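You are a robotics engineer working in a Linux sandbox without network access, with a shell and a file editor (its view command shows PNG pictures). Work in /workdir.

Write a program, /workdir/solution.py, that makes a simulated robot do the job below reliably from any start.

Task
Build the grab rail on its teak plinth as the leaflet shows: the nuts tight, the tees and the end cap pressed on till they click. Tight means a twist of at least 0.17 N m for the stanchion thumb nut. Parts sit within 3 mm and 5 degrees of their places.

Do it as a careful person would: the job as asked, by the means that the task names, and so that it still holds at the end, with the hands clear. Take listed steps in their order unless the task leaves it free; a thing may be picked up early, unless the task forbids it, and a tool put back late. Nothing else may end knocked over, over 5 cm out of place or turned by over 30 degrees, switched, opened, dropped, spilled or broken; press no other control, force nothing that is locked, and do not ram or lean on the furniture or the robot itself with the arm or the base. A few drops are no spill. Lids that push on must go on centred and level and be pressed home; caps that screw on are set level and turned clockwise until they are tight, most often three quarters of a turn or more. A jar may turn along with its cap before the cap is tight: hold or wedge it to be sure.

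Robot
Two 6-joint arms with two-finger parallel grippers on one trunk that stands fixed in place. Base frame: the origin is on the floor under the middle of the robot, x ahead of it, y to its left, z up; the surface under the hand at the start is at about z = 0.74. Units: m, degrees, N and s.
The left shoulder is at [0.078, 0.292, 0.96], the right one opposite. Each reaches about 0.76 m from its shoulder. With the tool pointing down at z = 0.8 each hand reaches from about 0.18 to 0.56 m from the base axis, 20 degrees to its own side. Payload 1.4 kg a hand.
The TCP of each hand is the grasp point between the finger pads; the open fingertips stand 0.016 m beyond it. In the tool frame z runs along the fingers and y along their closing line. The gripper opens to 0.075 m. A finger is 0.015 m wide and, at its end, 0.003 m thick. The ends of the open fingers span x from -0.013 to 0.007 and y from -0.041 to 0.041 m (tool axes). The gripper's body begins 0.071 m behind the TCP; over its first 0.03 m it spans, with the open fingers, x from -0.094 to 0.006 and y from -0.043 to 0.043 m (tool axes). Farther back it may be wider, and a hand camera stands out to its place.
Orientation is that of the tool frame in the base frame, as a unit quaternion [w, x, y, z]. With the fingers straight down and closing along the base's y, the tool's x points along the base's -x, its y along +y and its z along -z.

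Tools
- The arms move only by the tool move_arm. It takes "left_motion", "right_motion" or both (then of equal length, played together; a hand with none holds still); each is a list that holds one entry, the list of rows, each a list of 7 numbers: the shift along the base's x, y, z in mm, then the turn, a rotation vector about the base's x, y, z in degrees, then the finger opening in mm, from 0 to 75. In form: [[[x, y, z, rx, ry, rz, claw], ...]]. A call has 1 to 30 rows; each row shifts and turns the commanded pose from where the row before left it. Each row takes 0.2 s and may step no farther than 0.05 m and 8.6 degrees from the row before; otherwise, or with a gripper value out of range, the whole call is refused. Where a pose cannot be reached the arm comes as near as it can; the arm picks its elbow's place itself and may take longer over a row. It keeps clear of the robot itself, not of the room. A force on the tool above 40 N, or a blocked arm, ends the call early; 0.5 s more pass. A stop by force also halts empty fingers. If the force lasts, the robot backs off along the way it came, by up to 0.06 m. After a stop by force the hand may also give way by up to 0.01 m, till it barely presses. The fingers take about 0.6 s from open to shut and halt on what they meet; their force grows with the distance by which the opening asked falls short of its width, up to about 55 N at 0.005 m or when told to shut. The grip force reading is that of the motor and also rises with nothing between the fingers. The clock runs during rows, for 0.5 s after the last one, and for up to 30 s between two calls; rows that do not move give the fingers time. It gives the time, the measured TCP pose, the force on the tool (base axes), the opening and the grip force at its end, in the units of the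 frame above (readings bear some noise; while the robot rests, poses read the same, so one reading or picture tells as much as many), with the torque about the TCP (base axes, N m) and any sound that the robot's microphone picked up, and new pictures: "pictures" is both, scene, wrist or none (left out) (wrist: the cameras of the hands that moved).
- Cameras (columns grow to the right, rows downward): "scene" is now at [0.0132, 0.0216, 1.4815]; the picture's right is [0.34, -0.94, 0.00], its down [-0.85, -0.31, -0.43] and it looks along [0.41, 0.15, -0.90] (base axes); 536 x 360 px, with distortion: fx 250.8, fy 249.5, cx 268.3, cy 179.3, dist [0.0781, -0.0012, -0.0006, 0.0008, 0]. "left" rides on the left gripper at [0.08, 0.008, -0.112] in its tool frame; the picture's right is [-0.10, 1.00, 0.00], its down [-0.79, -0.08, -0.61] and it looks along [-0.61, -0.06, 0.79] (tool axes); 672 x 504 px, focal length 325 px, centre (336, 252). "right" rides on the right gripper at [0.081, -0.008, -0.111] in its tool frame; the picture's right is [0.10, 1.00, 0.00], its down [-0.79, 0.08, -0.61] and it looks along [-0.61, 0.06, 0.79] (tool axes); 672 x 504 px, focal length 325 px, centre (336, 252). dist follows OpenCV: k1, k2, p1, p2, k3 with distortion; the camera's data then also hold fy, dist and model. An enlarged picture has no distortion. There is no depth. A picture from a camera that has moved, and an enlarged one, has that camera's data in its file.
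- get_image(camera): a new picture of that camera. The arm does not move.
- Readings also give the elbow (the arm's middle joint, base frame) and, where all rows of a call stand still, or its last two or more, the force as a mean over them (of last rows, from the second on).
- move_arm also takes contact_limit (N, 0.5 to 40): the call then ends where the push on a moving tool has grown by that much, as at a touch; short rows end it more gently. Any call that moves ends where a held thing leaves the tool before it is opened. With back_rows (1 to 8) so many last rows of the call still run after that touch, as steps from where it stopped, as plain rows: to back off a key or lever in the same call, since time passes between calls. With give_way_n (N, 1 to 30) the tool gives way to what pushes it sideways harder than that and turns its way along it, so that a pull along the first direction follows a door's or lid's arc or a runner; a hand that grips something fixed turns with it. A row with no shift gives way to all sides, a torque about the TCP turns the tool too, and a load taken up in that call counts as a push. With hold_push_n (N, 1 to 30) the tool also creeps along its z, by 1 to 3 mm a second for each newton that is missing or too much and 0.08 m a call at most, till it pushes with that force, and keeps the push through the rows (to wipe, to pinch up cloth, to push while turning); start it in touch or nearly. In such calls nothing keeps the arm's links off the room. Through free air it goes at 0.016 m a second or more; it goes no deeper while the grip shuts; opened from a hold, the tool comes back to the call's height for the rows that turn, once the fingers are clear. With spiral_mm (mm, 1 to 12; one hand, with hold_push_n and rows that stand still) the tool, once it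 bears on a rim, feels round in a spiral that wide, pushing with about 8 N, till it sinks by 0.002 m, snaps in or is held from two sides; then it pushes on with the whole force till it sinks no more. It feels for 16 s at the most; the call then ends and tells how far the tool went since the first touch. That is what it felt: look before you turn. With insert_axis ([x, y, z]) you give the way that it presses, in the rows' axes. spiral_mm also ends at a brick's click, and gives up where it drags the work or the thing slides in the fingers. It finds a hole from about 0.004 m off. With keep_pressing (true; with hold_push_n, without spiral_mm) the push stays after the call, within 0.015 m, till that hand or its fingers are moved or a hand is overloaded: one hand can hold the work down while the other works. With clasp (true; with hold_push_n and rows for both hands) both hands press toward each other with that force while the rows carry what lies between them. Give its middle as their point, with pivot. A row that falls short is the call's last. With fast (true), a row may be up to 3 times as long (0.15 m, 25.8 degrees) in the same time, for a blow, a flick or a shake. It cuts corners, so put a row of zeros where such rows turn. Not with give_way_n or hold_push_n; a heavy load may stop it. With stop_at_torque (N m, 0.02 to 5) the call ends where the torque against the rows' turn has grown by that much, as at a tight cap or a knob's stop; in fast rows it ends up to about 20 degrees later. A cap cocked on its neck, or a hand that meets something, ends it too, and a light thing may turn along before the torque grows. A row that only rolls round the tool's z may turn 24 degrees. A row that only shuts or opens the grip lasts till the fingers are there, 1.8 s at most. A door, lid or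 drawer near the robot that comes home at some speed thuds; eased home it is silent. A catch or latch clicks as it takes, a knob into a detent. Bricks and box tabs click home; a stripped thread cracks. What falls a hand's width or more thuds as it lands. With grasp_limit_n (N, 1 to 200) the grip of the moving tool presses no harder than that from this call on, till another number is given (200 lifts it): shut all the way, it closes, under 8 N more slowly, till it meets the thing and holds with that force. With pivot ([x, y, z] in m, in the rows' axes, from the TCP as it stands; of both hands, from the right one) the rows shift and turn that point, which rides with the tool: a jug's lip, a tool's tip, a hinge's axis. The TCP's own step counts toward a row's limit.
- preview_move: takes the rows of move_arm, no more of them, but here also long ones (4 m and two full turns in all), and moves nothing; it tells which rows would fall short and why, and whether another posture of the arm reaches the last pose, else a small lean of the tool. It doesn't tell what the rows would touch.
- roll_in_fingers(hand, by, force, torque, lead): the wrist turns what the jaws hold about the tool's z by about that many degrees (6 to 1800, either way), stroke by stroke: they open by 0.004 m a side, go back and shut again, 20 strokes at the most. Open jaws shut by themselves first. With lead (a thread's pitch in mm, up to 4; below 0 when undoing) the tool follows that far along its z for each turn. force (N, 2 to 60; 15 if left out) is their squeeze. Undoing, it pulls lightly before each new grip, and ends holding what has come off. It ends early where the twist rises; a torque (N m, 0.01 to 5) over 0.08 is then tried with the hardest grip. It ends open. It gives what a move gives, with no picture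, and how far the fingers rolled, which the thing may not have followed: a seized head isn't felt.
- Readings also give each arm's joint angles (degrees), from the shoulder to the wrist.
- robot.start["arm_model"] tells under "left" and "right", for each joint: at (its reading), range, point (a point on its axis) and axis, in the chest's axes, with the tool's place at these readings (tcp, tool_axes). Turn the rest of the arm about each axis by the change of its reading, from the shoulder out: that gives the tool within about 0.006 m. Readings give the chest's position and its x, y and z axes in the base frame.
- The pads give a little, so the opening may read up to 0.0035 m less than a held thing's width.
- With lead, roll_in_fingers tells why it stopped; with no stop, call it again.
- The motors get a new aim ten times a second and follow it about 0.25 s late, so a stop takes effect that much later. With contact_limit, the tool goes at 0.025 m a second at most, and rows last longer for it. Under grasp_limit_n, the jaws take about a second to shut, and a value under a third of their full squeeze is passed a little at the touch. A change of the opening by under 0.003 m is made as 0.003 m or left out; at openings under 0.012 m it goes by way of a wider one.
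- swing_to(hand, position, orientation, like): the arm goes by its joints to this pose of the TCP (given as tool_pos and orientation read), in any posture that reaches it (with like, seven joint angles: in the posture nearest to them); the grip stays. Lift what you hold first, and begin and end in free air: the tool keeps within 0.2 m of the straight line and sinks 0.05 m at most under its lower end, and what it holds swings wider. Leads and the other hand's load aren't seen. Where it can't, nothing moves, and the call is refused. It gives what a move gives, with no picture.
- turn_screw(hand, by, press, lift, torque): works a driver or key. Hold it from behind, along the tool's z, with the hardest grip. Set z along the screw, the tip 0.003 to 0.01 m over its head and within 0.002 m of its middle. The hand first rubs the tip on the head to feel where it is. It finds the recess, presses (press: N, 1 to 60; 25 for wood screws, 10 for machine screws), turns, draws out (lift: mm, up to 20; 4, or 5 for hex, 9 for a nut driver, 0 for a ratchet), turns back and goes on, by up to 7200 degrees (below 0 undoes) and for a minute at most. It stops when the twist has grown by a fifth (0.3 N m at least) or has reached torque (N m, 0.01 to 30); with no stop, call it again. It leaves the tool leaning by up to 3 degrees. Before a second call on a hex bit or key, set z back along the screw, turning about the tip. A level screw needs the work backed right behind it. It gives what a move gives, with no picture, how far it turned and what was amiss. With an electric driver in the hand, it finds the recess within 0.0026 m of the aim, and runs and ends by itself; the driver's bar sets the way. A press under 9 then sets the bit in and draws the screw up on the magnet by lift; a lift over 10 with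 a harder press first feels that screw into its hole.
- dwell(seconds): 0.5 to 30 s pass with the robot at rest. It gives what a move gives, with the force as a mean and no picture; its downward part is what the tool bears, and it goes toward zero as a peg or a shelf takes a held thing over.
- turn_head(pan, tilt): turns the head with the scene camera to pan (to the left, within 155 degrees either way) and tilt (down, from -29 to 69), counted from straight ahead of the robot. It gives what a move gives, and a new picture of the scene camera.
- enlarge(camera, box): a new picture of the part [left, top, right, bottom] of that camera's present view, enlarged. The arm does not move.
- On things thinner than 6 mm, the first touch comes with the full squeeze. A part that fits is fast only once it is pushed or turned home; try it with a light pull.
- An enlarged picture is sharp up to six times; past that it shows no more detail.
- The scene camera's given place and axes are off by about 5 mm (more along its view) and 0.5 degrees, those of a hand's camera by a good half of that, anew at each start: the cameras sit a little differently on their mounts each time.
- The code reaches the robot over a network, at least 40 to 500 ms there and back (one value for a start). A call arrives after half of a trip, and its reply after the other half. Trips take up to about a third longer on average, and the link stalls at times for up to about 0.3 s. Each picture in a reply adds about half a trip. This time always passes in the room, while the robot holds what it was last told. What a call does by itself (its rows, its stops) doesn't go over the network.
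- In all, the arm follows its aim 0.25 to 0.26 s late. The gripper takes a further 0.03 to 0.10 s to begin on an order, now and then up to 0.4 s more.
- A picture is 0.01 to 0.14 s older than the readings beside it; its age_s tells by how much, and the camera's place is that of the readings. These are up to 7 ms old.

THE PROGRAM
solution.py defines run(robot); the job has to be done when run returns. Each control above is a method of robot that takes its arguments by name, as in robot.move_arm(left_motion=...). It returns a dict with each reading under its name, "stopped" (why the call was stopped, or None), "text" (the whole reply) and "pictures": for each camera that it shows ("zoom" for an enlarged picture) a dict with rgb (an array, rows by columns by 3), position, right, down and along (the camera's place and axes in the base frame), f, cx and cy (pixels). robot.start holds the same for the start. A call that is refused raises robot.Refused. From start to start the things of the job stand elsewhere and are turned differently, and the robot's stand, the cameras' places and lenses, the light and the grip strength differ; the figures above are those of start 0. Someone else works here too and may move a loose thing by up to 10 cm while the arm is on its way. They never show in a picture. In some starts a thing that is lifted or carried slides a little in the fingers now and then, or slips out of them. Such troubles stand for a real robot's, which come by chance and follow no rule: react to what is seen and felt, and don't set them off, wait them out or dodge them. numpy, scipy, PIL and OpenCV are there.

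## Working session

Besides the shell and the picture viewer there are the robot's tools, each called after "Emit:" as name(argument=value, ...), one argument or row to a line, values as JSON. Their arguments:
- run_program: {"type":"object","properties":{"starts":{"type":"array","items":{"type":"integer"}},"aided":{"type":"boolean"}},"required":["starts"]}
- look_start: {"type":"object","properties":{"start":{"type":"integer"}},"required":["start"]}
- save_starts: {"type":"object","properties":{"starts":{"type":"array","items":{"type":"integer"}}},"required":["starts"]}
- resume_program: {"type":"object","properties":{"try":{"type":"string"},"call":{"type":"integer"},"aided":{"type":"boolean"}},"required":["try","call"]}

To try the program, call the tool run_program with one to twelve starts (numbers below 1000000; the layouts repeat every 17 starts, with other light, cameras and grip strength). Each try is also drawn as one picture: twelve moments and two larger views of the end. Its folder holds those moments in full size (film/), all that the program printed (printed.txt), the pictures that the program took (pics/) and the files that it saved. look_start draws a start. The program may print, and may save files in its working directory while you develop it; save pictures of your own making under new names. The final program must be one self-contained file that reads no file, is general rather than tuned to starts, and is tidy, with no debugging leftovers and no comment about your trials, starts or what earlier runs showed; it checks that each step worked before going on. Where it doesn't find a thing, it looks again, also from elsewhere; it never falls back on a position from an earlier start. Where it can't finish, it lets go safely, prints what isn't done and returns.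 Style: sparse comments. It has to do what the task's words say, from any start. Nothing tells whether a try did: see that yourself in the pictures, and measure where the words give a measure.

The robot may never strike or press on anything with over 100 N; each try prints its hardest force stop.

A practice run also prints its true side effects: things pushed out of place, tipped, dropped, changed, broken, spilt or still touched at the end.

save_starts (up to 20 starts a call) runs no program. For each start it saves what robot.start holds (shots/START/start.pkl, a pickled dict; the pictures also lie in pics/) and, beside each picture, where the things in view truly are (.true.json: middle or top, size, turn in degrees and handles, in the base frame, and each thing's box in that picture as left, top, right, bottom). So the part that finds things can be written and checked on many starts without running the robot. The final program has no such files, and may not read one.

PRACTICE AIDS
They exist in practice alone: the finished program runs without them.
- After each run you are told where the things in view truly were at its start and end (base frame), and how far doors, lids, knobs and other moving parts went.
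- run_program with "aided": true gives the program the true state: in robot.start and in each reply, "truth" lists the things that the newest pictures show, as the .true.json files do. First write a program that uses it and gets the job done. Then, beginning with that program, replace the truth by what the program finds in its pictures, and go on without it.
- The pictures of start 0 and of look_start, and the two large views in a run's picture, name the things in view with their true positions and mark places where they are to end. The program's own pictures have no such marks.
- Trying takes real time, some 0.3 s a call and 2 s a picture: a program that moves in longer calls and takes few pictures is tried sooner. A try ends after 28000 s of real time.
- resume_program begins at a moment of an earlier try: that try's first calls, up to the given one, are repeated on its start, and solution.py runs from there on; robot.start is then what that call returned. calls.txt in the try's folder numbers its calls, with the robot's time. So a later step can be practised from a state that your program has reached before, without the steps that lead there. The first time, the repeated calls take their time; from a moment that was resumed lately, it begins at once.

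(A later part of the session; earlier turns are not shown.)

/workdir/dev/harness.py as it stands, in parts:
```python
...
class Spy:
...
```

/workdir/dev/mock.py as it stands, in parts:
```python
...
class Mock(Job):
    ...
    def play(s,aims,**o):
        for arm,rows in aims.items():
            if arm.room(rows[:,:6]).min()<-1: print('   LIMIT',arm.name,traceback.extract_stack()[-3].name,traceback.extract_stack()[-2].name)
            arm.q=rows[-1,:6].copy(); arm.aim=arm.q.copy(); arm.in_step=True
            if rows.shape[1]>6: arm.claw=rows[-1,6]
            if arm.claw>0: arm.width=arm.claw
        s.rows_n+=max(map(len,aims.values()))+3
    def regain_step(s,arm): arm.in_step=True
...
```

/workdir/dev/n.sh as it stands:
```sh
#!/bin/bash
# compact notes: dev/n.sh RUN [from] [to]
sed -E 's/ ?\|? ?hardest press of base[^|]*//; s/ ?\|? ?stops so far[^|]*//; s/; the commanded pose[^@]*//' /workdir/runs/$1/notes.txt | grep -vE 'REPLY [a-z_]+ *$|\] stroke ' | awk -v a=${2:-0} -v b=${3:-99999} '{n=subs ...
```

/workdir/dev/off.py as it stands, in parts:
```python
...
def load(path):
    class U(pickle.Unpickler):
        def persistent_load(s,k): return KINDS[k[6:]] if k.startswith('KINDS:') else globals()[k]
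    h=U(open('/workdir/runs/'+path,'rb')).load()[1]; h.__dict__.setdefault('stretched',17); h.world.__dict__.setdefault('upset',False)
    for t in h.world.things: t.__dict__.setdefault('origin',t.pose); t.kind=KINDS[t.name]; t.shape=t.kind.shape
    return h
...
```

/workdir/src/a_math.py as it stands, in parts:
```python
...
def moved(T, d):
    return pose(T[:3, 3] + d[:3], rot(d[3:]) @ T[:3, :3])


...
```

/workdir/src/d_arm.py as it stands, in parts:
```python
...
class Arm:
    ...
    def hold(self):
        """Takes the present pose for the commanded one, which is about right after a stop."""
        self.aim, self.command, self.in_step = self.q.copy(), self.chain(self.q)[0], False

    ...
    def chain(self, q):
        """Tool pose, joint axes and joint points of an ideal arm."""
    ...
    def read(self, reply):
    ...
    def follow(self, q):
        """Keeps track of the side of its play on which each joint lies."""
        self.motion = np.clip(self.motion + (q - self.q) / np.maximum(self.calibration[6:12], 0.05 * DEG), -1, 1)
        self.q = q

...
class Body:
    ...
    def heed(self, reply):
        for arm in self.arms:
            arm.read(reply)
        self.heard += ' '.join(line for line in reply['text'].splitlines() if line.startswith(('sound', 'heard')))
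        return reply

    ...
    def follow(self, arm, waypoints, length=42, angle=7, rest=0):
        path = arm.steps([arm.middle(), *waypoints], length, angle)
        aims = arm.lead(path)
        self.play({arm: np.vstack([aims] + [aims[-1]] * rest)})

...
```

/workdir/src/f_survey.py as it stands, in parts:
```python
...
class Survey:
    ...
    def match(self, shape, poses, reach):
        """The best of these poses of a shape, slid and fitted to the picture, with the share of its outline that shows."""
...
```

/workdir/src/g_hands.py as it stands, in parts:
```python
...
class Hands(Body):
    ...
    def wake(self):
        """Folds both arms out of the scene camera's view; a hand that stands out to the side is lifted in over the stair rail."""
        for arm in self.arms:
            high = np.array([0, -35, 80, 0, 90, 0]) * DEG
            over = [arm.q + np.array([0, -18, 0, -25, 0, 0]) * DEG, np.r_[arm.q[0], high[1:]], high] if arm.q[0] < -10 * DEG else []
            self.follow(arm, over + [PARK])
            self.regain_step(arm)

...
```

```bash
cd /workdir; grep -n '   run' runs/063_start201/all.txt | awk '{print NR": "$0}' | sed -n '52,75p' | cut -c1-120; echo; sed -n '52,75p' runs/063_start201/lag.txt | awk '{printf "%s %s %s q", $1,$2,$3; for(i=4;i<=9;i++) printf " %6.1f",$i; printf " s"; for(i=10;i<=15;i++) printf " %2d",$i; printf " d"; for(i=16;i<=21;i++) printf " %5.2f",$i; print ""}'; W=200 dev/n.sh 063_start201 410 432; sed -n '414,432p' runs/063_start201/calls.txt
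```

```text
52: 1735:[612 1331s]    run 1 [-0.4  0.8 -0.7] [-29. -15.   2.  -3. -43. -27.]
53: 1743:[614 1334s]    run 2 [-0.5 -1.1 -1.6] [ 16. -15. -12.  -1.  16.  58.]
54: 1745:[619 1345s]    run 1 [-0.8  0.4 -1.4] [-10. -35.  26.  22.   9.  24.]
55: 1765:[625 1360s]    run 1 [ 0.3 -0.1  0.4] [-27.   2.  20.  21.  73.   7.]
56: 1774:[631 1372s]    run 1 [-1.8  1.  -3.5] [-15. -48. -32.  31.  54. -20.]
57: 1794:[637 1388s]    run 1 [0.4 0.3 0.6] [-17.  10.  -8. -26.  50. -62.]
58: 1807:[645 1402s]    run 1 [-0.6 -0.5 -2.8] [ 11. -59.  34.  32.  40.  30.]
59: 1831:[660 1434s]    run 1 [ 0.3 -0.3  0.4] [  6.  -7.  20.  10. -11. -10.]
60: 1920:[675 1464s]    run 1 [-0.3 -1.2  1.3] [-14. -28.  -1. -18. -17. -33.]
61: 1956:[678 1469s]    run 2 [0.3 0.7 0.7] [  8. -19.  -7.  14.   6.  27.]
62: 2000:[687 1486s]    run 1 [-1.2  0.8  0.2] [-21. -19. -72. 105. -27.  28.]
63: 2006:[690 1492s]    run 2 [2.7 1.2 1.6] [ -0. -33. -85.   4. -26.   6.]
64: 2038:[695 1503s]    run 1 [-1.7 -2.  -3.8] [-15. -31.  29. 118. -34.  41.]
65: 2043:[697 1506s]    run 2 [ 0.3 -0.4 -2.3] [ -7. -17. -20. -31. -44. -23.]
66: 2048:[699 1509s]    run 3 [-0.4 -0.  -0.5] [ -0.  -4.  -3.  -1.   7. -10.]
67: 2056:[703 1515s]    run 4 [-0.9  0.3  1. ] [-7.  7. 30. 60. 11. 13.]
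68: 2061:[706 1519s]    run 5 [ 0.8 -0.1  0.1] [  5.  -1.  -3. -16.  -8.   6.]
69: 2066:[709 1523s]    run 6 [-0.2 -0.3 -0.2] [  2.  -7.  25.  46.   3. -18.]
70: 2071:[712 1527s]    run 7 [-0.  -0.8 -0.9] [ -1.  -2.  -5.  16. -16.  17.]
71: 2095:[715 1532s]    run 8 [ 1.  -2.5  1.3] [ 20.  42. -33.  12. -22.  -8.]
72: 2171:[733 1567s]    run 1 [-0.7  0.4 -0.8] [  7. -13.  -3.   5. -11. -19.]
73: 2172:[734 1570s]    run 2 [0.8 0.  0.7] [ 0. -6. 24. 13. 15.  3.]
74: 2200:[760 1620s]    run 1 [-1.3  1.3 -2.3] [-10.   3. -80. -96.  36. -15.]
75: 2204:[762 1622s]    run 2 [-0.8  0.5  0.2] [ -2. -26.  49.  60.  23.  35.]

r - 1 q   20.7   45.1   85.5   47.7   91.3  -70.7 s  1  1  1 -1  1  1 d -0.05  0.45  0.45 -0.34  0.01  0.07
r - 2 q   20.6   44.8   86.3   47.1   90.7  -71.0 s  1  1  1 -1  1  1 d  0.20  0.34  0.31 -0.34  0.29  0.72
r tee 1 q   29.5   52.3   79.3   47.2   91.0   -1.8 s  1  1  1 -1  1  1 d  0.14  0.25  0.68 -0.59  0.53  0.58
r - 1 q   18.7   44.1   86.7   54.9   63.3 -104.4 s  1  1  1 -1 -1  1 d -0.03  0.62  0.62 -0.58 -1.17  0.41
r tee 1 q   43.5   63.2   74.3   53.8  137.1  -72.1 s  1  1 -1 -1  1  1 d  0.09  0.12 -0.10 -0.68  0.98  0.14
r - 1 q   23.2   45.0   78.9   52.4  100.6   81.5 s -1  1  1 -1  1 -1 d -0.07  0.70  0.34 -0.11  0.94  0.28
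r tee 1 q   49.1   43.6   66.2   62.5   97.2   47.0 s  1  1  1 -1  1  1 d  0.35  0.01  0.76 -0.69  0.84  0.64
l - 1 q   24.8   55.3   65.5   62.0   92.1  -64.7 s -1  1  1 -1  1 -1 d -0.30  0.53  0.62 -0.47  0.33 -0.24
l tube 1 q  -12.8   21.6  108.9   59.8   95.0  -99.4 s  1 -1  1  1 -1  1 d  0.10 -1.08 -0.09  0.58  0.44  0.11
l tube 2 q  -12.6   21.5  109.0   59.6   95.5  -99.6 s  1 -1  1  1 -1  1 d  0.22 -0.96 -0.15  0.77  0.34  0.47
r - 1 q   34.3   61.3   59.6   20.1   58.9  -48.1 s  1  1 -1 -1  1  1 d  0.03  0.41  0.30 -1.42  0.17  0.62
r - 2 q   37.4   74.0   43.2   21.1   60.8  -44.9 s  1  1 -1 -1  1  1 d  0.09  0.14  0.95 -1.16 -0.02  0.60
r grip 1 q   53.1   29.2   97.4    7.8   70.2  -34.0 s  1  1  1 -1  1  1 d  0.09  0.29  0.70 -1.55  0.10  0.75
r grip 2 q   53.0   29.3   97.9    6.0   70.1  -33.3 s  1  1  1 -1  1  1 d  0.06  0.21  0.42 -0.90 -0.24  0.41
r grip 3 q   53.0   29.2   97.8    6.1   69.5  -33.5 s  1  1  1 -1  1  1 d  0.10  0.27  0.51 -1.07  0.09  0.44
r grip 4 q   52.8   32.8  100.5    0.4   69.5  -33.8 s  1  1  1 -1  1  1 d  0.03  0.37  0.83 -1.68  0.14  0.64
r grip 5 q   52.9   32.9  101.5   -1.7   69.5  -33.6 s  1  1  1 -1  1  1 d  0.14  0.30  0.57 -1.05 -0.02  0.60
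r grip 6 q   53.0   33.2  101.0   -1.1   69.2  -33.9 s  1  1  1 -1  1  1 d  0.11  0.24  0.84 -1.65  0.07  0.37
r grip 7 q   53.1   33.0  101.6   -1.5   69.4  -34.8 s  1  1  1 -1  1  1 d  0.09  0.28  0.58 -1.42 -0.12  0.69
r grip 8 q   53.9   33.2   98.6    3.0   71.6  -33.9 s  1  1  1 -1  1  1 d  0.29  0.72  0.30 -1.40 -0.19  0.47
l - 1 q  -31.0   18.8  106.6   56.1   87.0   62.1 s  1  1  1 -1  1  1 d  0.31  0.47  0.39 -0.42  0.33  0.15
l - 2 q  -30.9   18.7  106.3   56.2   86.7   61.9 s  1  1  1 -1  1  1 d  0.29  0.45  0.64 -0.53  0.51  0.23
r - 1 q   16.3   62.3   65.2   47.9   60.8   96.2 s  1  1  1 -1  1  1 d  0.14  0.62 -0.38  0.59  0.80  0.19
r - 2 q   16.2   62.4   64.2   49.3   60.9   95.7 s  1  1  1 -1  1  1 d  0.15  0.36  0.34 -0.28  0.93  0.58
[417 903s] REPLY move_arm stopped in row 20 (left hand): the torque grew by the amount asked@ 
[423 908s] nut seat [ 50.  -99.4  37. ]
[423 908s] CHECKPOINT 9 423
[431 927s] pick nut [2.8 0.1 3.2] [0.9 0.8 0.1] [28.2 66.7 51.7 34.5 94.2  7.1]
[432 930s] pick again [4.  1.  1.9] [-6.8 -2.9  1.7]
[432 930s] TROUBLE fasten Failed the fingers do not get round the nut @ fasten>set_nut>bring>fetch>pick 
414 885.8 s move_arm
415 891.5 s move_arm
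416 896.7 s move_arm
417 902.8 s move_arm
418 904.0 s move_arm
419 905.0 s swing_to
420 906.0 s move_arm
421 907.7 s move_arm
422 908.0 s get_image
423 908.5 s enlarge
424 913.7 s move_arm
425 917.9 s move_arm
426 918.3 s enlarge
427 920.5 s move_arm
428 920.8 s enlarge
429 924.6 s move_arm
430 924.8 s enlarge
431 927.2 s move_arm
432 929.7 s move_arm
```

```bash
cd /workdir; f(){ awk '{printf "%s %s %s q", $1,$2,$3; for(i=4;i<=9;i++) printf " %6.1f",$i; printf " s"; for(i=10;i<=15;i++) printf " %2d",$i; printf " d"; for(i=16;i<=21;i++) printf " %5.2f",$i; print ""}'; }; for r in 201 202; do paste <(grep '   run' runs/063_start$r/all.txt | cut -d' ' -f1) <(f < runs/063_start$r/lag.txt) | awk '$8<64' ; echo; done;  for r in 200 203 204 205 207; do paste <(grep '   run' runs/063_start$r/all.txt | cut -d' ' -f1) <(f < runs/063_start$r/lag.txt) | awk '$8<58' ; done
```

```text
[174	r stanchion 2 q   50.5   50.3   63.6   59.7   91.4    4.5 s  1  1  1 -1  1  1 d  0.29  0.04 -0.31  0.06  0.56  0.36
[176	r stanchion 3 q   50.6   50.3   62.5   60.4   91.7    4.5 s  1  1  1 -1  1  1 d  0.25  0.05  0.36 -0.28  0.44  0.41
[254	l - 1 q    1.7   64.2   51.6   54.5   88.2    3.6 s  1  1 -1 -1  1  1 d  0.12  0.47 -0.01 -0.53  0.22  0.40
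[256	l - 2 q    1.8   63.1   53.3   53.2   88.0    3.9 s  1  1 -1 -1  1  1 d  0.31  0.77 -0.17 -0.14  0.41  0.49
[258	l - 3 q    1.8   65.7   52.6   51.8   88.0    4.1 s  1  1 -1 -1  1  1 d  0.33  0.71 -0.24 -0.31  0.47  0.30
[366	r nut 1 q   46.2   56.9   57.8   54.6   92.2    5.1 s  1  1  1 -1  1  1 d  0.14  0.03  1.12 -1.26  0.21  0.05
[369	r nut 2 q   46.1   57.3   56.2   55.8   91.7    4.8 s  1  1  1 -1  1  1 d  0.26  0.35  1.03 -1.23  0.41  0.24
[429	r - 1 q   28.7   62.8   55.1   36.4   94.7    7.7 s -1  1 -1 -1  1 -1 d -0.32 -0.75  2.06 -2.79 -0.01 -0.62
[432	r - 2 q   28.1   67.0   51.4   34.2   94.2    7.0 s -1  1 -1 -1  1 -1 d -0.21 -1.15  3.27 -2.93  0.11 -0.46
[451	r - 1 q   28.7   62.9   54.9   36.5   94.6    7.6 s -1  1 -1 -1  1 -1 d -0.36 -0.89  2.42 -3.00  0.03 -0.47
[453	r - 2 q   28.2   62.1   56.3   34.5   94.1    7.2 s -1  1 -1 -1  1 -1 d -0.24 -1.13  3.32 -3.32  0.25 -0.51
[687	r - 1 q   34.3   61.3   59.6   20.1   58.9  -48.1 s  1  1 -1 -1  1  1 d  0.03  0.41  0.30 -1.42  0.17  0.62
[690	r - 2 q   37.4   74.0   43.2   21.1   60.8  -44.9 s  1  1 -1 -1  1  1 d  0.09  0.14  0.95 -1.16 -0.02  0.60

[68	l - 1 q   48.8   59.6   61.7   52.2   93.3   36.5 s -1  1  1 -1  1 -1 d -0.26  0.59  0.23 -0.20  0.45 -0.19
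[70	l - 2 q   48.9   59.7   61.6   52.5   93.3   36.9 s -1  1  1 -1  1 -1 d -0.24  0.38  0.38 -0.59  0.44 -0.56
[72	l - 3 q   49.0   60.9   62.1   50.1   93.3   36.4 s -1  1  1 -1  1 -1 d -0.32  0.66  0.19 -0.21  0.40 -0.24
[123	r stanchion 1 q   42.5   52.5   61.1   54.9   92.2    3.4 s  1  1  1 -1  1  1 d  0.32  0.65 -0.11 -0.57  0.27  0.28
[125	r stanchion 2 q   42.6   52.5   61.1   54.8   91.8    3.5 s  1  1  1 -1  1  1 d  0.26  0.38 -0.03 -0.73  0.23  0.33
[127	r stanchion 3 q   42.4   52.6   61.0   54.6   91.3    3.3 s  1  1  1 -1  1  1 d  0.37  0.21  0.20 -0.76  0.60  0.61
[219	l - 2 q  -11.7   62.2   63.0   11.6   87.9   -3.1 s  1  1 -1  1  1  1 d  0.36  1.12 -1.32  1.09  0.56  0.52
[231	l - 1 q  -13.8   61.6   55.9   44.1   91.5    3.9 s  1  1 -1 -1  1  1 d  0.31  0.88 -0.67 -0.13  0.40  0.34
[234	l - 2 q  -13.7   64.9   54.0   42.6   91.5    3.8 s  1  1 -1 -1  1  1 d  0.23  0.44  0.13 -0.42  0.41  0.34
[309	r nut 1 q   39.7   60.9   52.5   49.8   92.7    0.4 s  1  1  1 -1  1  1 d  0.17  0.04  0.98 -0.82 -0.17  0.11
[312	r nut 2 q   39.6   61.7   50.7   51.3   92.0    0.3 s  1  1  1 -1  1  1 d  0.32 -0.08  1.16 -1.01  0.14  0.12
[324	l - 1 q   29.1   57.4   56.1   63.5   89.9   63.1 s  1  1  1 -1  1  1 d  0.36  0.75  0.19 -0.22  0.49  0.24
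[370	r - 1 q   18.3   65.8   52.6   35.9   90.6   -3.3 s  1  1 -1  1  1  1 d  0.23 -0.57  1.47 -1.73 -0.29 -0.15
[372	r - 2 q   18.5   65.9   52.1   34.8   90.2   -3.7 s  1  1 -1  1  1  1 d  0.18 -1.07  2.52 -1.80 -0.34 -0.07
[374	r - 3 q   18.4   65.1   53.5   34.0   90.2   -4.0 s  1  1 -1  1  1  1 d  0.23 -0.65  1.77 -1.34 -0.33  0.19
[376	r - 4 q   18.6   71.3   45.8   35.6   90.2   -3.6 s  1  1 -1  1  1  1 d  0.08 -1.27  2.90 -1.93 -0.38 -0.14
[386	r - 1 q   14.5   60.0   61.5   42.2   92.5    2.3 s -1  1 -1 -1  1 -1 d -0.16 -0.83  2.02 -2.11 -0.06 -0.64
[388	r - 2 q   14.4   59.2   63.1   41.0   92.2    1.9 s -1  1 -1 -1  1 -1 d -0.22 -1.09  2.25 -2.40 -0.07 -0.71
[390	r - 3 q   14.4   62.4   60.6   39.2   92.2    1.7 s -1  1 -1 -1  1 -1 d -0.33 -1.02  2.62 -2.02 -0.21 -0.66
[409	r - 1 q   14.3   60.2   61.0   42.8   89.0   -7.2 s  1  1 -1 -1  1  1 d  0.22 -1.10  2.40 -2.58 -0.15 -0.06
[411	r - 2 q   14.2   58.7   63.8   40.3   88.9   -7.6 s  1  1 -1 -1  1  1 d  0.17 -0.55  1.24 -1.66 -0.44 -0.14
[495	l - 1 q    1.8   61.9   56.3   28.0  108.7   28.4 s -1  1 -1 -1 -1 -1 d -0.22  0.86 -0.78  0.14 -0.16 -0.40
[497	l - 2 q    1.7   62.4   55.5   28.4  108.5   28.1 s -1  1 -1 -1 -1 -1 d -0.32  0.60 -0.06 -0.57 -0.36 -0.52
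[508	l - 1 q    4.5   64.6   50.1   57.3  130.0   81.8 s -1  1  1 -1 -1 -1 d -0.28  1.08 -0.42  0.11 -0.39 -0.36
[510	l - 2 q    4.4   65.2   48.8   58.6  130.2   82.3 s -1  1  1 -1 -1 -1 d -0.40  0.83  0.18 -0.60 -0.65 -0.79
[512	l - 3 q    0.9   68.4   51.3   50.3  129.8   77.5 s -1  1  1 -1 -1 -1 d -0.27  0.83 -0.06 -0.62 -0.70 -0.37
[516	l tee 1 q    3.4   70.3   60.9   35.9  138.6 -104.1 s  1  1 -1 -1  1  1 d  0.26  0.46 -0.04 -1.04  1.39  0.25
[522	l - 1 q   -2.2   66.4   45.4   60.1  109.7 -105.1 s -1  1  1 -1 -1 -1 d -0.20  0.93 -0.22  0.17 -0.25 -0.54
[534	l - 1 q  -17.9   55.4   59.7   60.7   95.9   78.4 s -1  1  1 -1  1 -1 d -0.32  0.97  0.26 -0.18  0.15 -0.41
[536	l - 2 q  -17.8   55.5   60.2   60.4   96.0   78.3 s -1  1  1 -1  1 -1 d -0.30  0.87  0.19 -0.19  0.22 -0.31
[577	l - 1 q   55.0   62.0   46.5   58.3   92.3   12.5 s -1  1  1 -1  1 -1 d -0.28  0.71  0.27 -0.24  0.38 -0.40
[579	l - 2 q   54.6   61.9   47.7   57.4   92.0   12.3 s -1  1  1 -1  1 -1 d -0.32  0.64 -0.65  0.50  0.33 -0.47
[581	l - 3 q   54.4   66.0   46.7   53.7   92.0   12.3 s -1  1  1 -1  1 -1 d -0.29  0.87 -0.22  0.33  0.29 -0.63
[603	l - 1 q   21.5   63.1   48.1   64.1   85.5  -71.3 s  1  1  1 -1  1  1 d  0.20  0.68  0.22 -0.16  0.32  0.38
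[605	l - 2 q   21.5   62.9   49.9   63.5   85.4  -71.4 s  1  1  1 -1  1  1 d  0.30 -0.17 -0.14  0.14  0.43  0.35
[607	l - 3 q   21.9   64.1   52.1   59.1   85.3  -71.0 s  1  1  1 -1  1  1 d  0.32  0.73  0.20 -0.52  0.49  0.31
[693	l - 1 q   22.4   62.0   50.8   63.0   85.7  -70.8 s  1  1  1 -1  1  1 d  0.23  0.40 -0.19  0.06  0.22  0.34
[695	l - 2 q   22.3   61.8   49.9   63.7   85.3  -70.8 s  1  1  1 -1  1  1 d  0.31  0.25  0.27 -0.19  0.47  0.40
[698	l - 3 q   22.6   63.7   53.0   58.4   85.4  -70.4 s  1  1  1 -1  1  1 d  0.38  0.78 -0.09 -0.09  0.43  0.36
[738	r - 1 q   28.8   65.2   57.4   16.2   57.9  -58.2 s  1  1 -1  1  1  1 d  0.28  0.68 -0.50  0.25 -0.19  0.30
[740	r - 2 q   28.9   66.3   55.3   17.0   57.6  -58.2 s  1  1 -1  1  1  1 d  0.27  0.27  0.52 -0.51 -0.41  0.47
[742	r - 3 q   32.1   88.4   18.8   30.0   59.7  -55.4 s  1  1 -1  1  1  1 d  0.23 -2.05  5.34 -3.20 -0.43  0.30

[753	r - 1 q   66.8   48.1   46.6   65.0  108.6   40.1 s  1  1 -1 -1  1  1 d -0.09  0.04  0.04 -0.08 -0.06 -0.10
[756	r - 2 q   66.1   48.1   47.1   64.0  107.5   36.5 s  1  1 -1 -1  1  1 d -0.08 -0.01  0.06 -0.05 -0.08 -0.09
[759	r - 3 q   65.7   48.1   47.5   63.5  107.0   34.3 s  1  1 -1 -1  1  1 d  0.00 -0.04 -0.07 -0.01  0.13 -0.03
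[774	r - 1 q   48.7   57.8   57.8   41.5   82.9  -39.0 s  1  1 -1 -1  1  1 d  0.36  0.80 -0.36 -0.44  0.57  0.53
[778	r - 3 q   49.2   65.4   52.0   39.6   83.0  -38.3 s  1  1 -1 -1  1  1 d  0.41  0.63 -0.29 -0.13  0.76  0.47
[133	l - 1 q    4.3   63.4   52.7   55.2  103.3   50.8 s -1  1 -1 -1 -1 -1 d -0.22  0.64 -0.20 -0.48 -0.38 -0.40
[136	l - 2 q    4.0   65.5   52.8   53.1  103.5   50.3 s -1  1 -1 -1 -1 -1 d -0.34  0.77 -0.39 -0.66 -0.47 -0.29
[310	r - 2 q   -2.7   64.5   57.4   32.5   88.4   -3.7 s  1  1 -1 -1  1  1 d  0.16 -0.45  1.88 -2.29  0.17  0.19
[573	r - 1 q   34.8   60.2   52.7   51.9   88.6  -49.6 s  1  1 -1 -1  1  1 d  0.14  0.54  0.28 -0.41  0.23  0.08
[575	r - 2 q   34.6   60.3   53.2   52.3   88.0  -49.9 s  1  1 -1 -1  1  1 d  0.33  0.44  0.24 -0.90  0.75  0.39
[577	r - 3 q   34.9   65.5   50.9   48.8   88.6  -49.5 s  1  1 -1 -1  1  1 d  0.22  0.60  0.09 -0.59  0.36  0.18
[465	l - 1 q  -17.1   63.0   54.7   75.2   89.3    4.9 s  1  1  1 -1  1  1 d  0.31  0.40  0.68 -0.53  0.30  0.48
[467	l - 2 q  -16.9   62.9   54.6   75.6   89.2    5.0 s  1  1  1 -1  1  1 d  0.31 -0.03  1.25 -1.09  0.23  0.63
[505	l - 1 q   49.3   71.6   44.4   57.1  118.5 -106.0 s -1  1 -1 -1 -1 -1 d -0.30  1.40 -1.62  0.84 -0.68 -0.37
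[507	l - 2 q   49.0   72.2   43.7   57.9  118.4 -106.1 s -1  1 -1 -1 -1 -1 d -0.32  1.60 -2.10  1.09 -0.74 -0.27
[509	l - 3 q   47.0   77.7   40.7   54.6  118.5 -108.2 s -1  1 -1 -1 -1 -1 d -0.39  1.77 -2.53  1.20 -1.23 -0.37
[514	l tee 1 q   37.5   80.9   33.9   69.5   59.0   88.5 s  1  1  1 -1  1  1 d  0.43  0.17  0.25 -0.52  0.22  0.93
[195	l - 1 q    8.2   66.8   47.4   37.8   88.9   -3.3 s  1  1 -1  1  1  1 d  0.23  1.50 -1.68  0.97  0.35  0.39
[197	l - 2 q    8.5   67.6   46.4   38.2   89.0   -3.0 s  1  1 -1  1  1  1 d  0.26  1.11 -0.83  0.46  0.40  0.37
[199	l - 3 q    8.5   72.6   41.0   38.5   89.1   -3.0 s  1  1 -1  1  1  1 d  0.28  1.16 -1.08  0.78  0.31  0.38
[294	r - 1 q   -5.4   65.3   49.4   61.6   90.8   63.8 s -1  1  1 -1  1 -1 d -0.17  0.26  0.76 -0.54  0.84 -0.21
[384	r - 1 q   23.8   64.7   51.1   61.9   86.1  -97.4 s  1  1  1 -1  1  1 d  0.28  0.96 -0.12 -0.02  0.47  0.26
[386	r - 2 q   23.8   65.0   51.6   61.9   86.3  -97.8 s  1  1  1 -1  1  1 d  0.28  0.80 -0.27 -0.30  0.34  0.61
[388	r - 3 q   23.9   66.6   52.6   58.8   86.2  -97.6 s  1  1  1 -1  1  1 d  0.23  0.75 -0.05 -0.28  0.41  0.53
[464	l - 1 q   -5.2   60.1   55.7   53.5   96.1   35.0 s -1  1  1 -1  1 -1 d -0.22  0.95  0.06 -0.22  0.51 -0.30
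[466	l - 2 q   -4.6   60.1   57.0   52.3   96.6   34.8 s -1  1  1 -1  1 -1 d -0.29  0.65 -0.26  0.03  0.35 -0.25
[468	l - 3 q   -5.1   64.5   55.7   48.7   96.1   34.5 s -1  1  1 -1  1 -1 d -0.31  0.77  0.29 -0.32  0.79 -0.37
[478	l - 1 q    5.5   66.6   44.6   75.6  118.6  105.8 s -1 -1  1 -1  1 -1 d -0.17 -1.07  0.82 -0.84  0.65 -0.39
[480	l - 2 q    5.2   65.8   45.9   74.6  118.5  105.6 s -1 -1  1 -1  1 -1 d -0.26 -0.98  0.32 -0.57  0.70 -0.49
[482	l - 3 q    2.8   66.2   52.6   65.7  118.8  102.8 s -1 -1  1 -1  1 -1 d -0.18 -0.96  0.86 -0.75  0.77 -0.30
[493	l - 1 q   -5.9   57.9   55.5   63.0   94.8   72.9 s -1  1  1 -1  1 -1 d -0.21  1.06 -0.07 -0.03  0.47 -0.39
[495	l - 2 q   -5.7   58.8   54.8   63.6   95.0   72.6 s -1  1  1 -1  1 -1 d -0.23  0.83 -0.10 -0.14  0.35 -0.27
[497	l - 3 q   -6.1   61.7   57.8   57.7   94.7   72.5 s -1  1  1 -1  1 -1 d -0.17  0.57 -0.05 -0.07  0.63 -0.42
[703	l - 1 q   35.9   58.5   56.3   60.3   85.6  -59.3 s  1  1  1 -1  1  1 d  0.27  0.93  0.18 -0.30  0.57  0.48
[706	l - 2 q   36.2   62.1   56.9   56.3   86.0  -58.4 s  1  1  1 -1  1  1 d  0.26  0.64  0.90 -0.79  0.39  0.20
[733	r - 1 q   33.7   58.5   57.1   41.8   77.1  -54.1 s  1  1 -1 -1  1  1 d  0.11  0.66 -0.68 -0.10 -0.02  0.51
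[504	r - 1 q    1.0   62.0   53.0   49.5   75.6  -38.7 s  1  1 -1 -1  1  1 d  0.28  1.12 -1.37  0.34  0.45  0.33
[506	r - 2 q    1.5   62.7   51.3   50.9   75.9  -38.6 s  1  1 -1 -1  1  1 d  0.22  1.06 -0.90  0.02  0.26  0.39
[511	r tee 1 q    8.0   65.3   54.0   42.4   94.8   21.2 s  1  1  1 -1  1  1 d  0.30  0.50  0.13 -0.64  0.47  0.58
[517	r - 1 q   -5.1   68.6   46.6   62.5   69.0   99.4 s  1  1  1 -1  1  1 d  0.25  0.66  0.61 -0.36  0.61  0.51
[520	r - 2 q   -3.4   72.2   47.6   57.8   69.3  101.0 s  1  1  1 -1  1  1 d  0.32  0.64  0.32 -0.20  0.80  0.47
[560	l - 1 q   35.8   60.7   54.9   64.9   95.4  -55.8 s -1  1  1 -1  1 -1 d -0.42  0.12  0.81 -0.49  0.24 -0.20
[562	l - 2 q   35.6   60.7   54.1   65.5   95.3  -55.4 s -1  1  1 -1  1 -1 d -0.44  0.04  1.11 -0.65  0.13 -0.30
[591	r - 1 q   33.0   59.2   56.2   42.0   73.2  -52.6 s  1  1 -1 -1  1  1 d  0.31  0.50  0.01 -0.83  0.60  0.40
[593	r - 2 q   33.4   58.6   57.1   40.8   73.6  -52.6 s  1  1 -1 -1  1  1 d  0.20  1.01 -0.49  0.03  0.15  0.23
[674	r - 1 q   33.9   65.1   51.7   58.9  103.2 -102.4 s -1  1  1 -1  1 -1 d -0.14  0.88 -0.04 -0.03  0.54 -0.38
[676	r - 2 q   33.7   65.2   52.0   59.1  103.2 -102.6 s -1  1  1 -1  1 -1 d -0.21  0.84 -0.37 -0.12  0.64 -0.51
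[678	r - 3 q   32.8   68.5   52.1   54.8  103.3 -103.9 s -1  1  1 -1  1 -1 d -0.17  0.92 -0.31  0.29  0.53 -0.10
[688	r - 1 q    6.8   68.1   55.2   79.3   67.3   46.6 s  1 -1  1 -1 -1  1 d  0.23 -1.14  0.54 -0.59 -0.45  0.28
[690	r - 2 q    7.1   67.2   55.8   78.9   67.4   46.9 s  1 -1  1 -1 -1  1 d  0.20 -0.92  0.46 -0.58 -0.66  0.23
```

```bash
cd /workdir; cat > dev/drift.py <<'E'
exec(open('/workdir/dev/off.py').read())
import re
np.set_printoptions(precision=1,suppress=True,linewidth=200,floatmode='fixed')
run,side=sys.argv[1:3]; h=load(run+'/ck_1.pkl'); a=h.left if side=='l' else h.right
calls=[int(re.match(r'\[(\d+)',l)[1]) for l in open(f'/workdir/runs/{run}/all.txt') if '   run ' in l]
ev=[(int(l.split()[0]),'swing_to') for l in open(f'/workdir/runs/{run}/calls.txt') if 'swing_to' in l]
for c,l in zip(calls,open(f'/workdir/runs/{run}/lag.txt')):
    p=l.split()
    if p[0]!=side: continue
    v=np.array(p[3:],float); q,s,d=v[:6]*DEG,v[6:12],v[12:]*DEG
    g=gap(a.chain(q+d)[0],a.chain(q+s*DEAD_BAND)[0])/UNITS
    ev.append((c,f'{p[1]:10s}{p[2]} {g} q {q/DEG}'))
for c,t in sorted(ev): print(c,t)
E
python3 dev/drift.py 063_start202 r | head -60; python3 dev/drift.py 063_start201 r | head -50
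```

```text
2 swing_to
5 swing_to
115 -         1 [-0.7 -0.9 -0.0  0.1 -0.0  0.1] q [ 27.6  17.2 120.5  30.1  89.0  -7.0]
117 -         2 [-0.7 -1.2 -0.5 -0.3  0.2 -0.1] q [ 27.8  17.9 119.7  30.7  89.4  -6.6]
123 stanchion 1 [-1.8 -3.2 -2.0 -0.6  0.4 -0.2] q [42.5 52.5 61.1 54.9 92.2  3.4]
125 stanchion 2 [-2.7 -3.4 -3.7 -0.8  0.6 -0.1] q [42.6 52.5 61.1 54.8 91.8  3.5]
127 stanchion 3 [-2.1 -3.2 -4.2 -0.6  0.8  0.2] q [42.4 52.6 61.0 54.6 91.3  3.3]
208 swing_to
290 swing_to
300 -         1 [-0.3 -0.7 -2.5 -0.3  0.3 -0.2] q [ 15.8  38.7 102.4  22.3  92.6   3.1]
302 -         2 [ 0.8 -1.1 -1.8 -0.4  0.0 -0.3] q [ 15.7  38.3 102.5  21.9  92.6   2.9]
309 nut       1 [ 0.1 -1.2 -2.4 -0.7  0.0 -0.3] q [39.7 60.9 52.5 49.8 92.7  0.4]
312 nut       2 [ 0.2 -1.7 -2.7 -0.5  0.3 -0.4] q [39.6 61.7 50.7 51.3 92.0  0.3]
360 swing_to
370 -         1 [-2.0 -2.4 -3.4 -0.9  1.2 -0.8] q [18.3 65.8 52.6 35.9 90.6 -3.3]
372 -         2 [ 1.3 -1.0 -2.7 -0.8  0.7 -0.7] q [18.5 65.9 52.1 34.8 90.2 -3.7]
374 -         3 [ 1.0 -1.8 -2.1 -0.8  0.5 -0.5] q [18.4 65.1 53.5 34.0 90.2 -4.0]
376 -         4 [ 1.0 -0.1 -3.0 -0.8  0.6 -0.6] q [18.6 71.3 45.8 35.6 90.2 -3.6]
380 nut       1 [-0.3 -2.0 -4.8 -0.8  0.7 -0.5] q [14.0 54.2 79.4 20.4 88.8 -7.2]
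386 -         1 [ 2.0 -1.5 -1.8 -0.6  0.6 -0.5] q [14.5 60.0 61.5 42.2 92.5  2.3]
388 -         2 [ 1.3 -1.1 -3.1 -0.6  0.9 -0.5] q [14.4 59.2 63.1 41.0 92.2  1.9]
390 -         3 [ 4.7  0.3 -0.8 -0.6  0.1 -0.4] q [14.4 62.4 60.6 39.2 92.2  1.7]
409 -         1 [ 1.1 -1.0 -2.6 -0.7  0.9 -0.5] q [14.3 60.2 61.0 42.8 89.0 -7.2]
411 -         2 [ 0.5 -1.5 -2.8 -0.9  0.6 -0.7] q [14.2 58.7 63.8 40.3 88.9 -7.6]
418 nut       1 [ 1.9 -1.4 -2.4 -1.1  0.5 -0.7] q [47.0 42.8 86.2 36.4 97.7 17.7]
421 nut       2 [ 1.4 -1.6 -6.2 -0.7  0.8 -0.6] q [47.3 42.3 87.6 34.8 97.3 17.5]
486 swing_to
560 -         1 [ 1.8 -3.3 -4.7 -1.1  0.9 -0.6] q [ 22.9  31.1 120.0  -6.5  86.7  -8.7]
562 -         2 [ 1.5 -1.4 -4.6 -1.1  1.1 -0.7] q [ 23.4  30.6 120.2  -6.7  85.9  -8.5]
564 -         3 [ 1.6 -2.0 -5.6 -1.2  1.0 -0.8] q [ 23.3  30.5 120.6  -7.4  85.9  -8.7]
569 tee       1 [ 1.8 -1.4 -2.8 -0.4 -0.7  0.5] q [ 55.7  49.9 109.1  32.6 140.1 -82.9]
662 swing_to
681 swing_to
738 -         1 [ 1.0 -2.0 -0.4 -0.5 -0.1 -0.5] q [ 28.8  65.2  57.4  16.2  57.9 -58.2]
740 -         2 [ 2.4 -1.8 -0.1 -0.7 -0.2 -0.5] q [ 28.9  66.3  55.3  17.0  57.6 -58.2]
742 -         3 [ 1.9 -1.6 -0.3 -0.8  0.1 -0.6] q [ 32.1  88.4  18.8  30.0  59.7 -55.4]
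756 swing_to
772 swing_to
2 swing_to
4 swing_to
69 swing_to
103 -         1 [-0.2  0.8 -0.9 -0.2  0.5  0.5] q [36.7 40.5 98.2 35.4 93.5 31.5]
110 pad       1 [-1.0  0.7 -2.3 -0.2  0.7  0.5] q [48.4 50.7 69.9 54.7 94.6 46.5]
141 -         1 [-1.0 -0.1 -3.1 -0.5  0.5  0.4] q [ 28.4  15.3 123.3  35.2  90.3 -12.6]
143 -         2 [-1.4  0.7 -2.4 -0.6  0.6  0.5] q [ 28.4  14.9 123.1  35.5  90.1 -12.3]
149 swing_to
164 -         1 [-0.4 -0.4  0.1  0.0  0.2  0.3] q [ 38.0  29.4 101.4  42.4  89.7 -12.4]
166 -         2 [ 0.1  0.4  0.6 -0.0 -0.0 -0.0] q [ 38.3  29.2 101.7  41.8  90.0 -12.0]
172 stanchion 1 [-0.7 -1.6 -4.8 -0.4  0.2  0.0] q [50.5 49.9 64.5 58.9 91.6  4.3]
174 stanchion 2 [-1.9 -2.4 -7.3 -0.6  0.6 -0.0] q [50.5 50.3 63.6 59.7 91.4  4.5]
176 stanchion 3 [-0.6 -0.9 -4.5 -0.4  0.3  0.1] q [50.6 50.3 62.5 60.4 91.7  4.5]
247 swing_to
350 swing_to
358 -         1 [-2.1 -1.6  0.8 -0.4  0.9 -0.3] q [23.5 44.5 88.4 36.1 91.8  3.2]
366 nut       1 [-1.4 -0.9 -1.6 -0.7  0.4 -0.2] q [46.2 56.9 57.8 54.6 92.2  5.1]
369 nut       2 [-0.7 -1.0  0.6 -0.4  0.3 -0.1] q [46.1 57.3 56.2 55.8 91.7  4.8]
419 swing_to
429 -         1 [-0.9 -0.8 -2.2 -0.9  1.0 -0.4] q [28.7 62.8 55.1 36.4 94.7  7.7]
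432 -         2 [ 3.2  0.4  0.0 -0.5  0.4 -0.3] q [28.1 67.0 51.4 34.2 94.2  7.0]
451 -         1 [-0.5 -0.2 -1.9 -0.9  1.0 -0.2] q [28.7 62.9 54.9 36.5 94.6  7.6]
453 -         2 [ 2.3  0.7  0.3 -0.5  0.8 -0.2] q [28.2 62.1 56.3 34.5 94.1  7.2]
460 nut       1 [-0.6 -1.8 -2.9 -1.5  0.4 -0.1] q [ 55.4  29.4 108.7  15.8  88.4  -4.9]
463 nut       2 [-0.6 -1.6 -3.1 -1.4  0.7 -0.2] q [ 55.1  28.9 109.0  15.2  87.3  -4.8]
474 -         1 [-0.8  0.1 -2.5  0.5 -1.0 -0.2] q [  61.8   35.6   95.6   45.9   91.8 -113.6]
523 swing_to
541 swing_to
612 -         1 [-0.5  0.9 -0.6 -0.4 -0.1  0.0] q [ 20.7  45.1  85.5  47.7  91.3 -70.7]
614 -         2 [-0.9 -0.5 -2.1 -0.3  0.3  0.4] q [ 20.6  44.8  86.3  47.1  90.7 -71.0]
619 tee       1 [-0.8  0.4 -1.4 -0.1  0.3  0.3] q [29.5 52.3 79.3 47.2 91.0 -1.8]
625 -         1 [ 0.3 -0.0  0.4 -0.7 -0.3  0.4] q [  18.7   44.1   86.7   54.9   63.3 -104.4]
631 tee       1 [-1.8  0.9 -3.6  0.1  0.6 -0.1] q [ 43.5  63.2  74.3  53.8 137.1 -72.1]
637 -         1 [0.4 0.3 0.5 0.5 0.0 0.5] q [ 23.2  45.0  78.9  52.4 100.6  81.5]
645 tee       1 [-0.6 -0.5 -2.9 -0.2  0.7  0.2] q [49.1 43.6 66.2 62.5 97.2 47.0]
687 -         1 [-1.2  0.8  0.2 -0.5  0.1  0.2] q [ 34.3  61.3  59.6  20.1  58.9 -48.1]
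690 -         2 [ 1.6  1.6  1.8 -0.2 -0.5  0.0] q [ 37.4  74.0  43.2  21.1  60.8 -44.9]
695 grip      1 [-1.7 -2.0 -3.9 -1.2  0.2  0.2] q [ 53.1  29.2  97.4   7.8  70.2 -34.0]
697 grip      2 [-0.9 -1.8 -5.1 -1.0  0.1 -0.3] q [ 53.0  29.3  97.9   6.0  70.1 -33.3]
699 grip      3 [-1.5 -1.6 -4.3 -0.9  0.3 -0.0] q [ 53.0  29.2  97.8   6.1  69.5 -33.5]
703 grip      4 [-2.1 -1.4 -2.9 -1.1  0.3  0.2] q [ 52.8  32.8 100.5   0.4  69.5 -33.8]
706 grip      5 [-0.6 -1.7 -3.6 -0.9  0.1 -0.1] q [ 52.9  32.9 101.5  -1.7  69.5 -33.6]
709 grip      6 [-1.5 -1.9 -4.0 -1.1  0.5 -0.1] q [ 53.0  33.2 101.0  -1.1  69.2 -33.9]
712 grip      7 [-1.4 -2.5 -4.7 -1.2  0.2 -0.0] q [ 53.1  33.0 101.6  -1.5  69.4 -34.8]
715 grip      8 [-0.2 -4.4 -2.5 -1.1  0.2 -0.4] q [ 53.9  33.2  98.6   3.0  71.6 -33.9]
760 -         1 [-1.4  1.3 -2.2  0.4 -0.0 -0.0] q [16.3 62.3 65.2 47.9 60.8 96.2]
762 -         2 [-1.8  1.4 -1.4  0.4  0.2  0.3] q [16.2 62.4 64.2 49.3 60.9 95.7]
769 cap       1 [-1.4 -0.3 -2.5 -1.0  0.4  0.1] q [ 31.8  16.4 134.1 -17.1  46.6 -46.5]
772 cap       2 [-1.5 -0.5 -2.3 -0.7  0.2 -0.1] q [ 31.7  16.5 134.8 -19.2  46.2 -45.7]
793 -         1 [-0.4 -0.2 -0.6 -0.4  0.2  0.1] q [ 51.9  40.4  79.0  34.9  71.9 -35.3]
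```

```bash
cd /workdir; cp solution.py bak/solution_dev.py; cat > solution.py <<'E'
import glob,traceback
for _f in sorted(glob.glob('/workdir/src/*.py'))+['/workdir/dev/harness.py']: exec(compile(open(_f).read(),_f,'exec'))
np.set_printoptions(precision=2,suppress=True,linewidth=200,floatmode='fixed')
def run(robot):
    global SPY
    SPY=robot=Spy(robot); h=Job(robot); h.wake(); a=h.right
    q0=np.array([15,25,90,50,90,0])*DEG
    h.follow(a,[q0])
    def centre(tag):
        r=[]
        for s in (1,-1):
            h.play({a:np.vstack([np.linspace(a.aim,q0-s*2.5*DEG,3),np.linspace(q0-s*2.5*DEG,q0,7)])}); r.append(a.q.copy())
        print(tag,'off',gap(a.chain(q0)[0],a.chain(np.mean(r,0))[0])/UNITS,'band',(r[1]-r[0])/2/DEG)
    centre('first'); centre('first')
    T0=a.chain(a.q)[0]
    for _ in range(4): h.heed(robot.move_arm(right_motion=[[[0,0,0,0,0,0.04,75]]*30]))
    print('after 4.8 deg in 0.04 steps',gap(T0,a.chain(a.q)[0])/UNITS)
    h.heed(robot.move_arm(right_motion=[[[0,0,0,0,0,-0.4,75]]*12]))
    centre('back')
    for k in range(4):
        s=np.random.default_rng(k).choice([-1,1],6)
        h.play({a:np.vstack([np.linspace(a.aim,q0-s*2.5*DEG,3),np.linspace(q0-s*2.5*DEG,q0,7)])})
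        T0=a.chain(a.q)[0]; h.regain_step(a); print('swing moved',gap(T0,a.chain(a.q)[0])/UNITS, robot.last['text'][-300:] if k==0 else '')
        centre('swing %d'%k)
    for k in range(2):
        T=moved(a.chain(q0)[0],np.array([20,-10*k,15,4,-3,5*k])*UNITS); x,y,z,w=Rotation.from_matrix(T[:3,:3]).as_quat()
        h.heed(robot.swing_to(hand='right',position=T[:3,3].tolist(),orientation=[w,x,y,z])); a.hold(); print('far swing short',gap(T,a.command)/UNITS)
        a.command=T; centre('far swing'); h.regain_step(a); centre('regained')
    for k in range(3):
        for _ in range(6):
            h.play({a:np.linspace(q0,q0+np.array([5,2,-3,4,8,110])*DEG,10)},fast=True); h.play({a:np.linspace(a.aim,q0,10)},fast=True)
        centre('fast')
E
```

```text
(no output)
```

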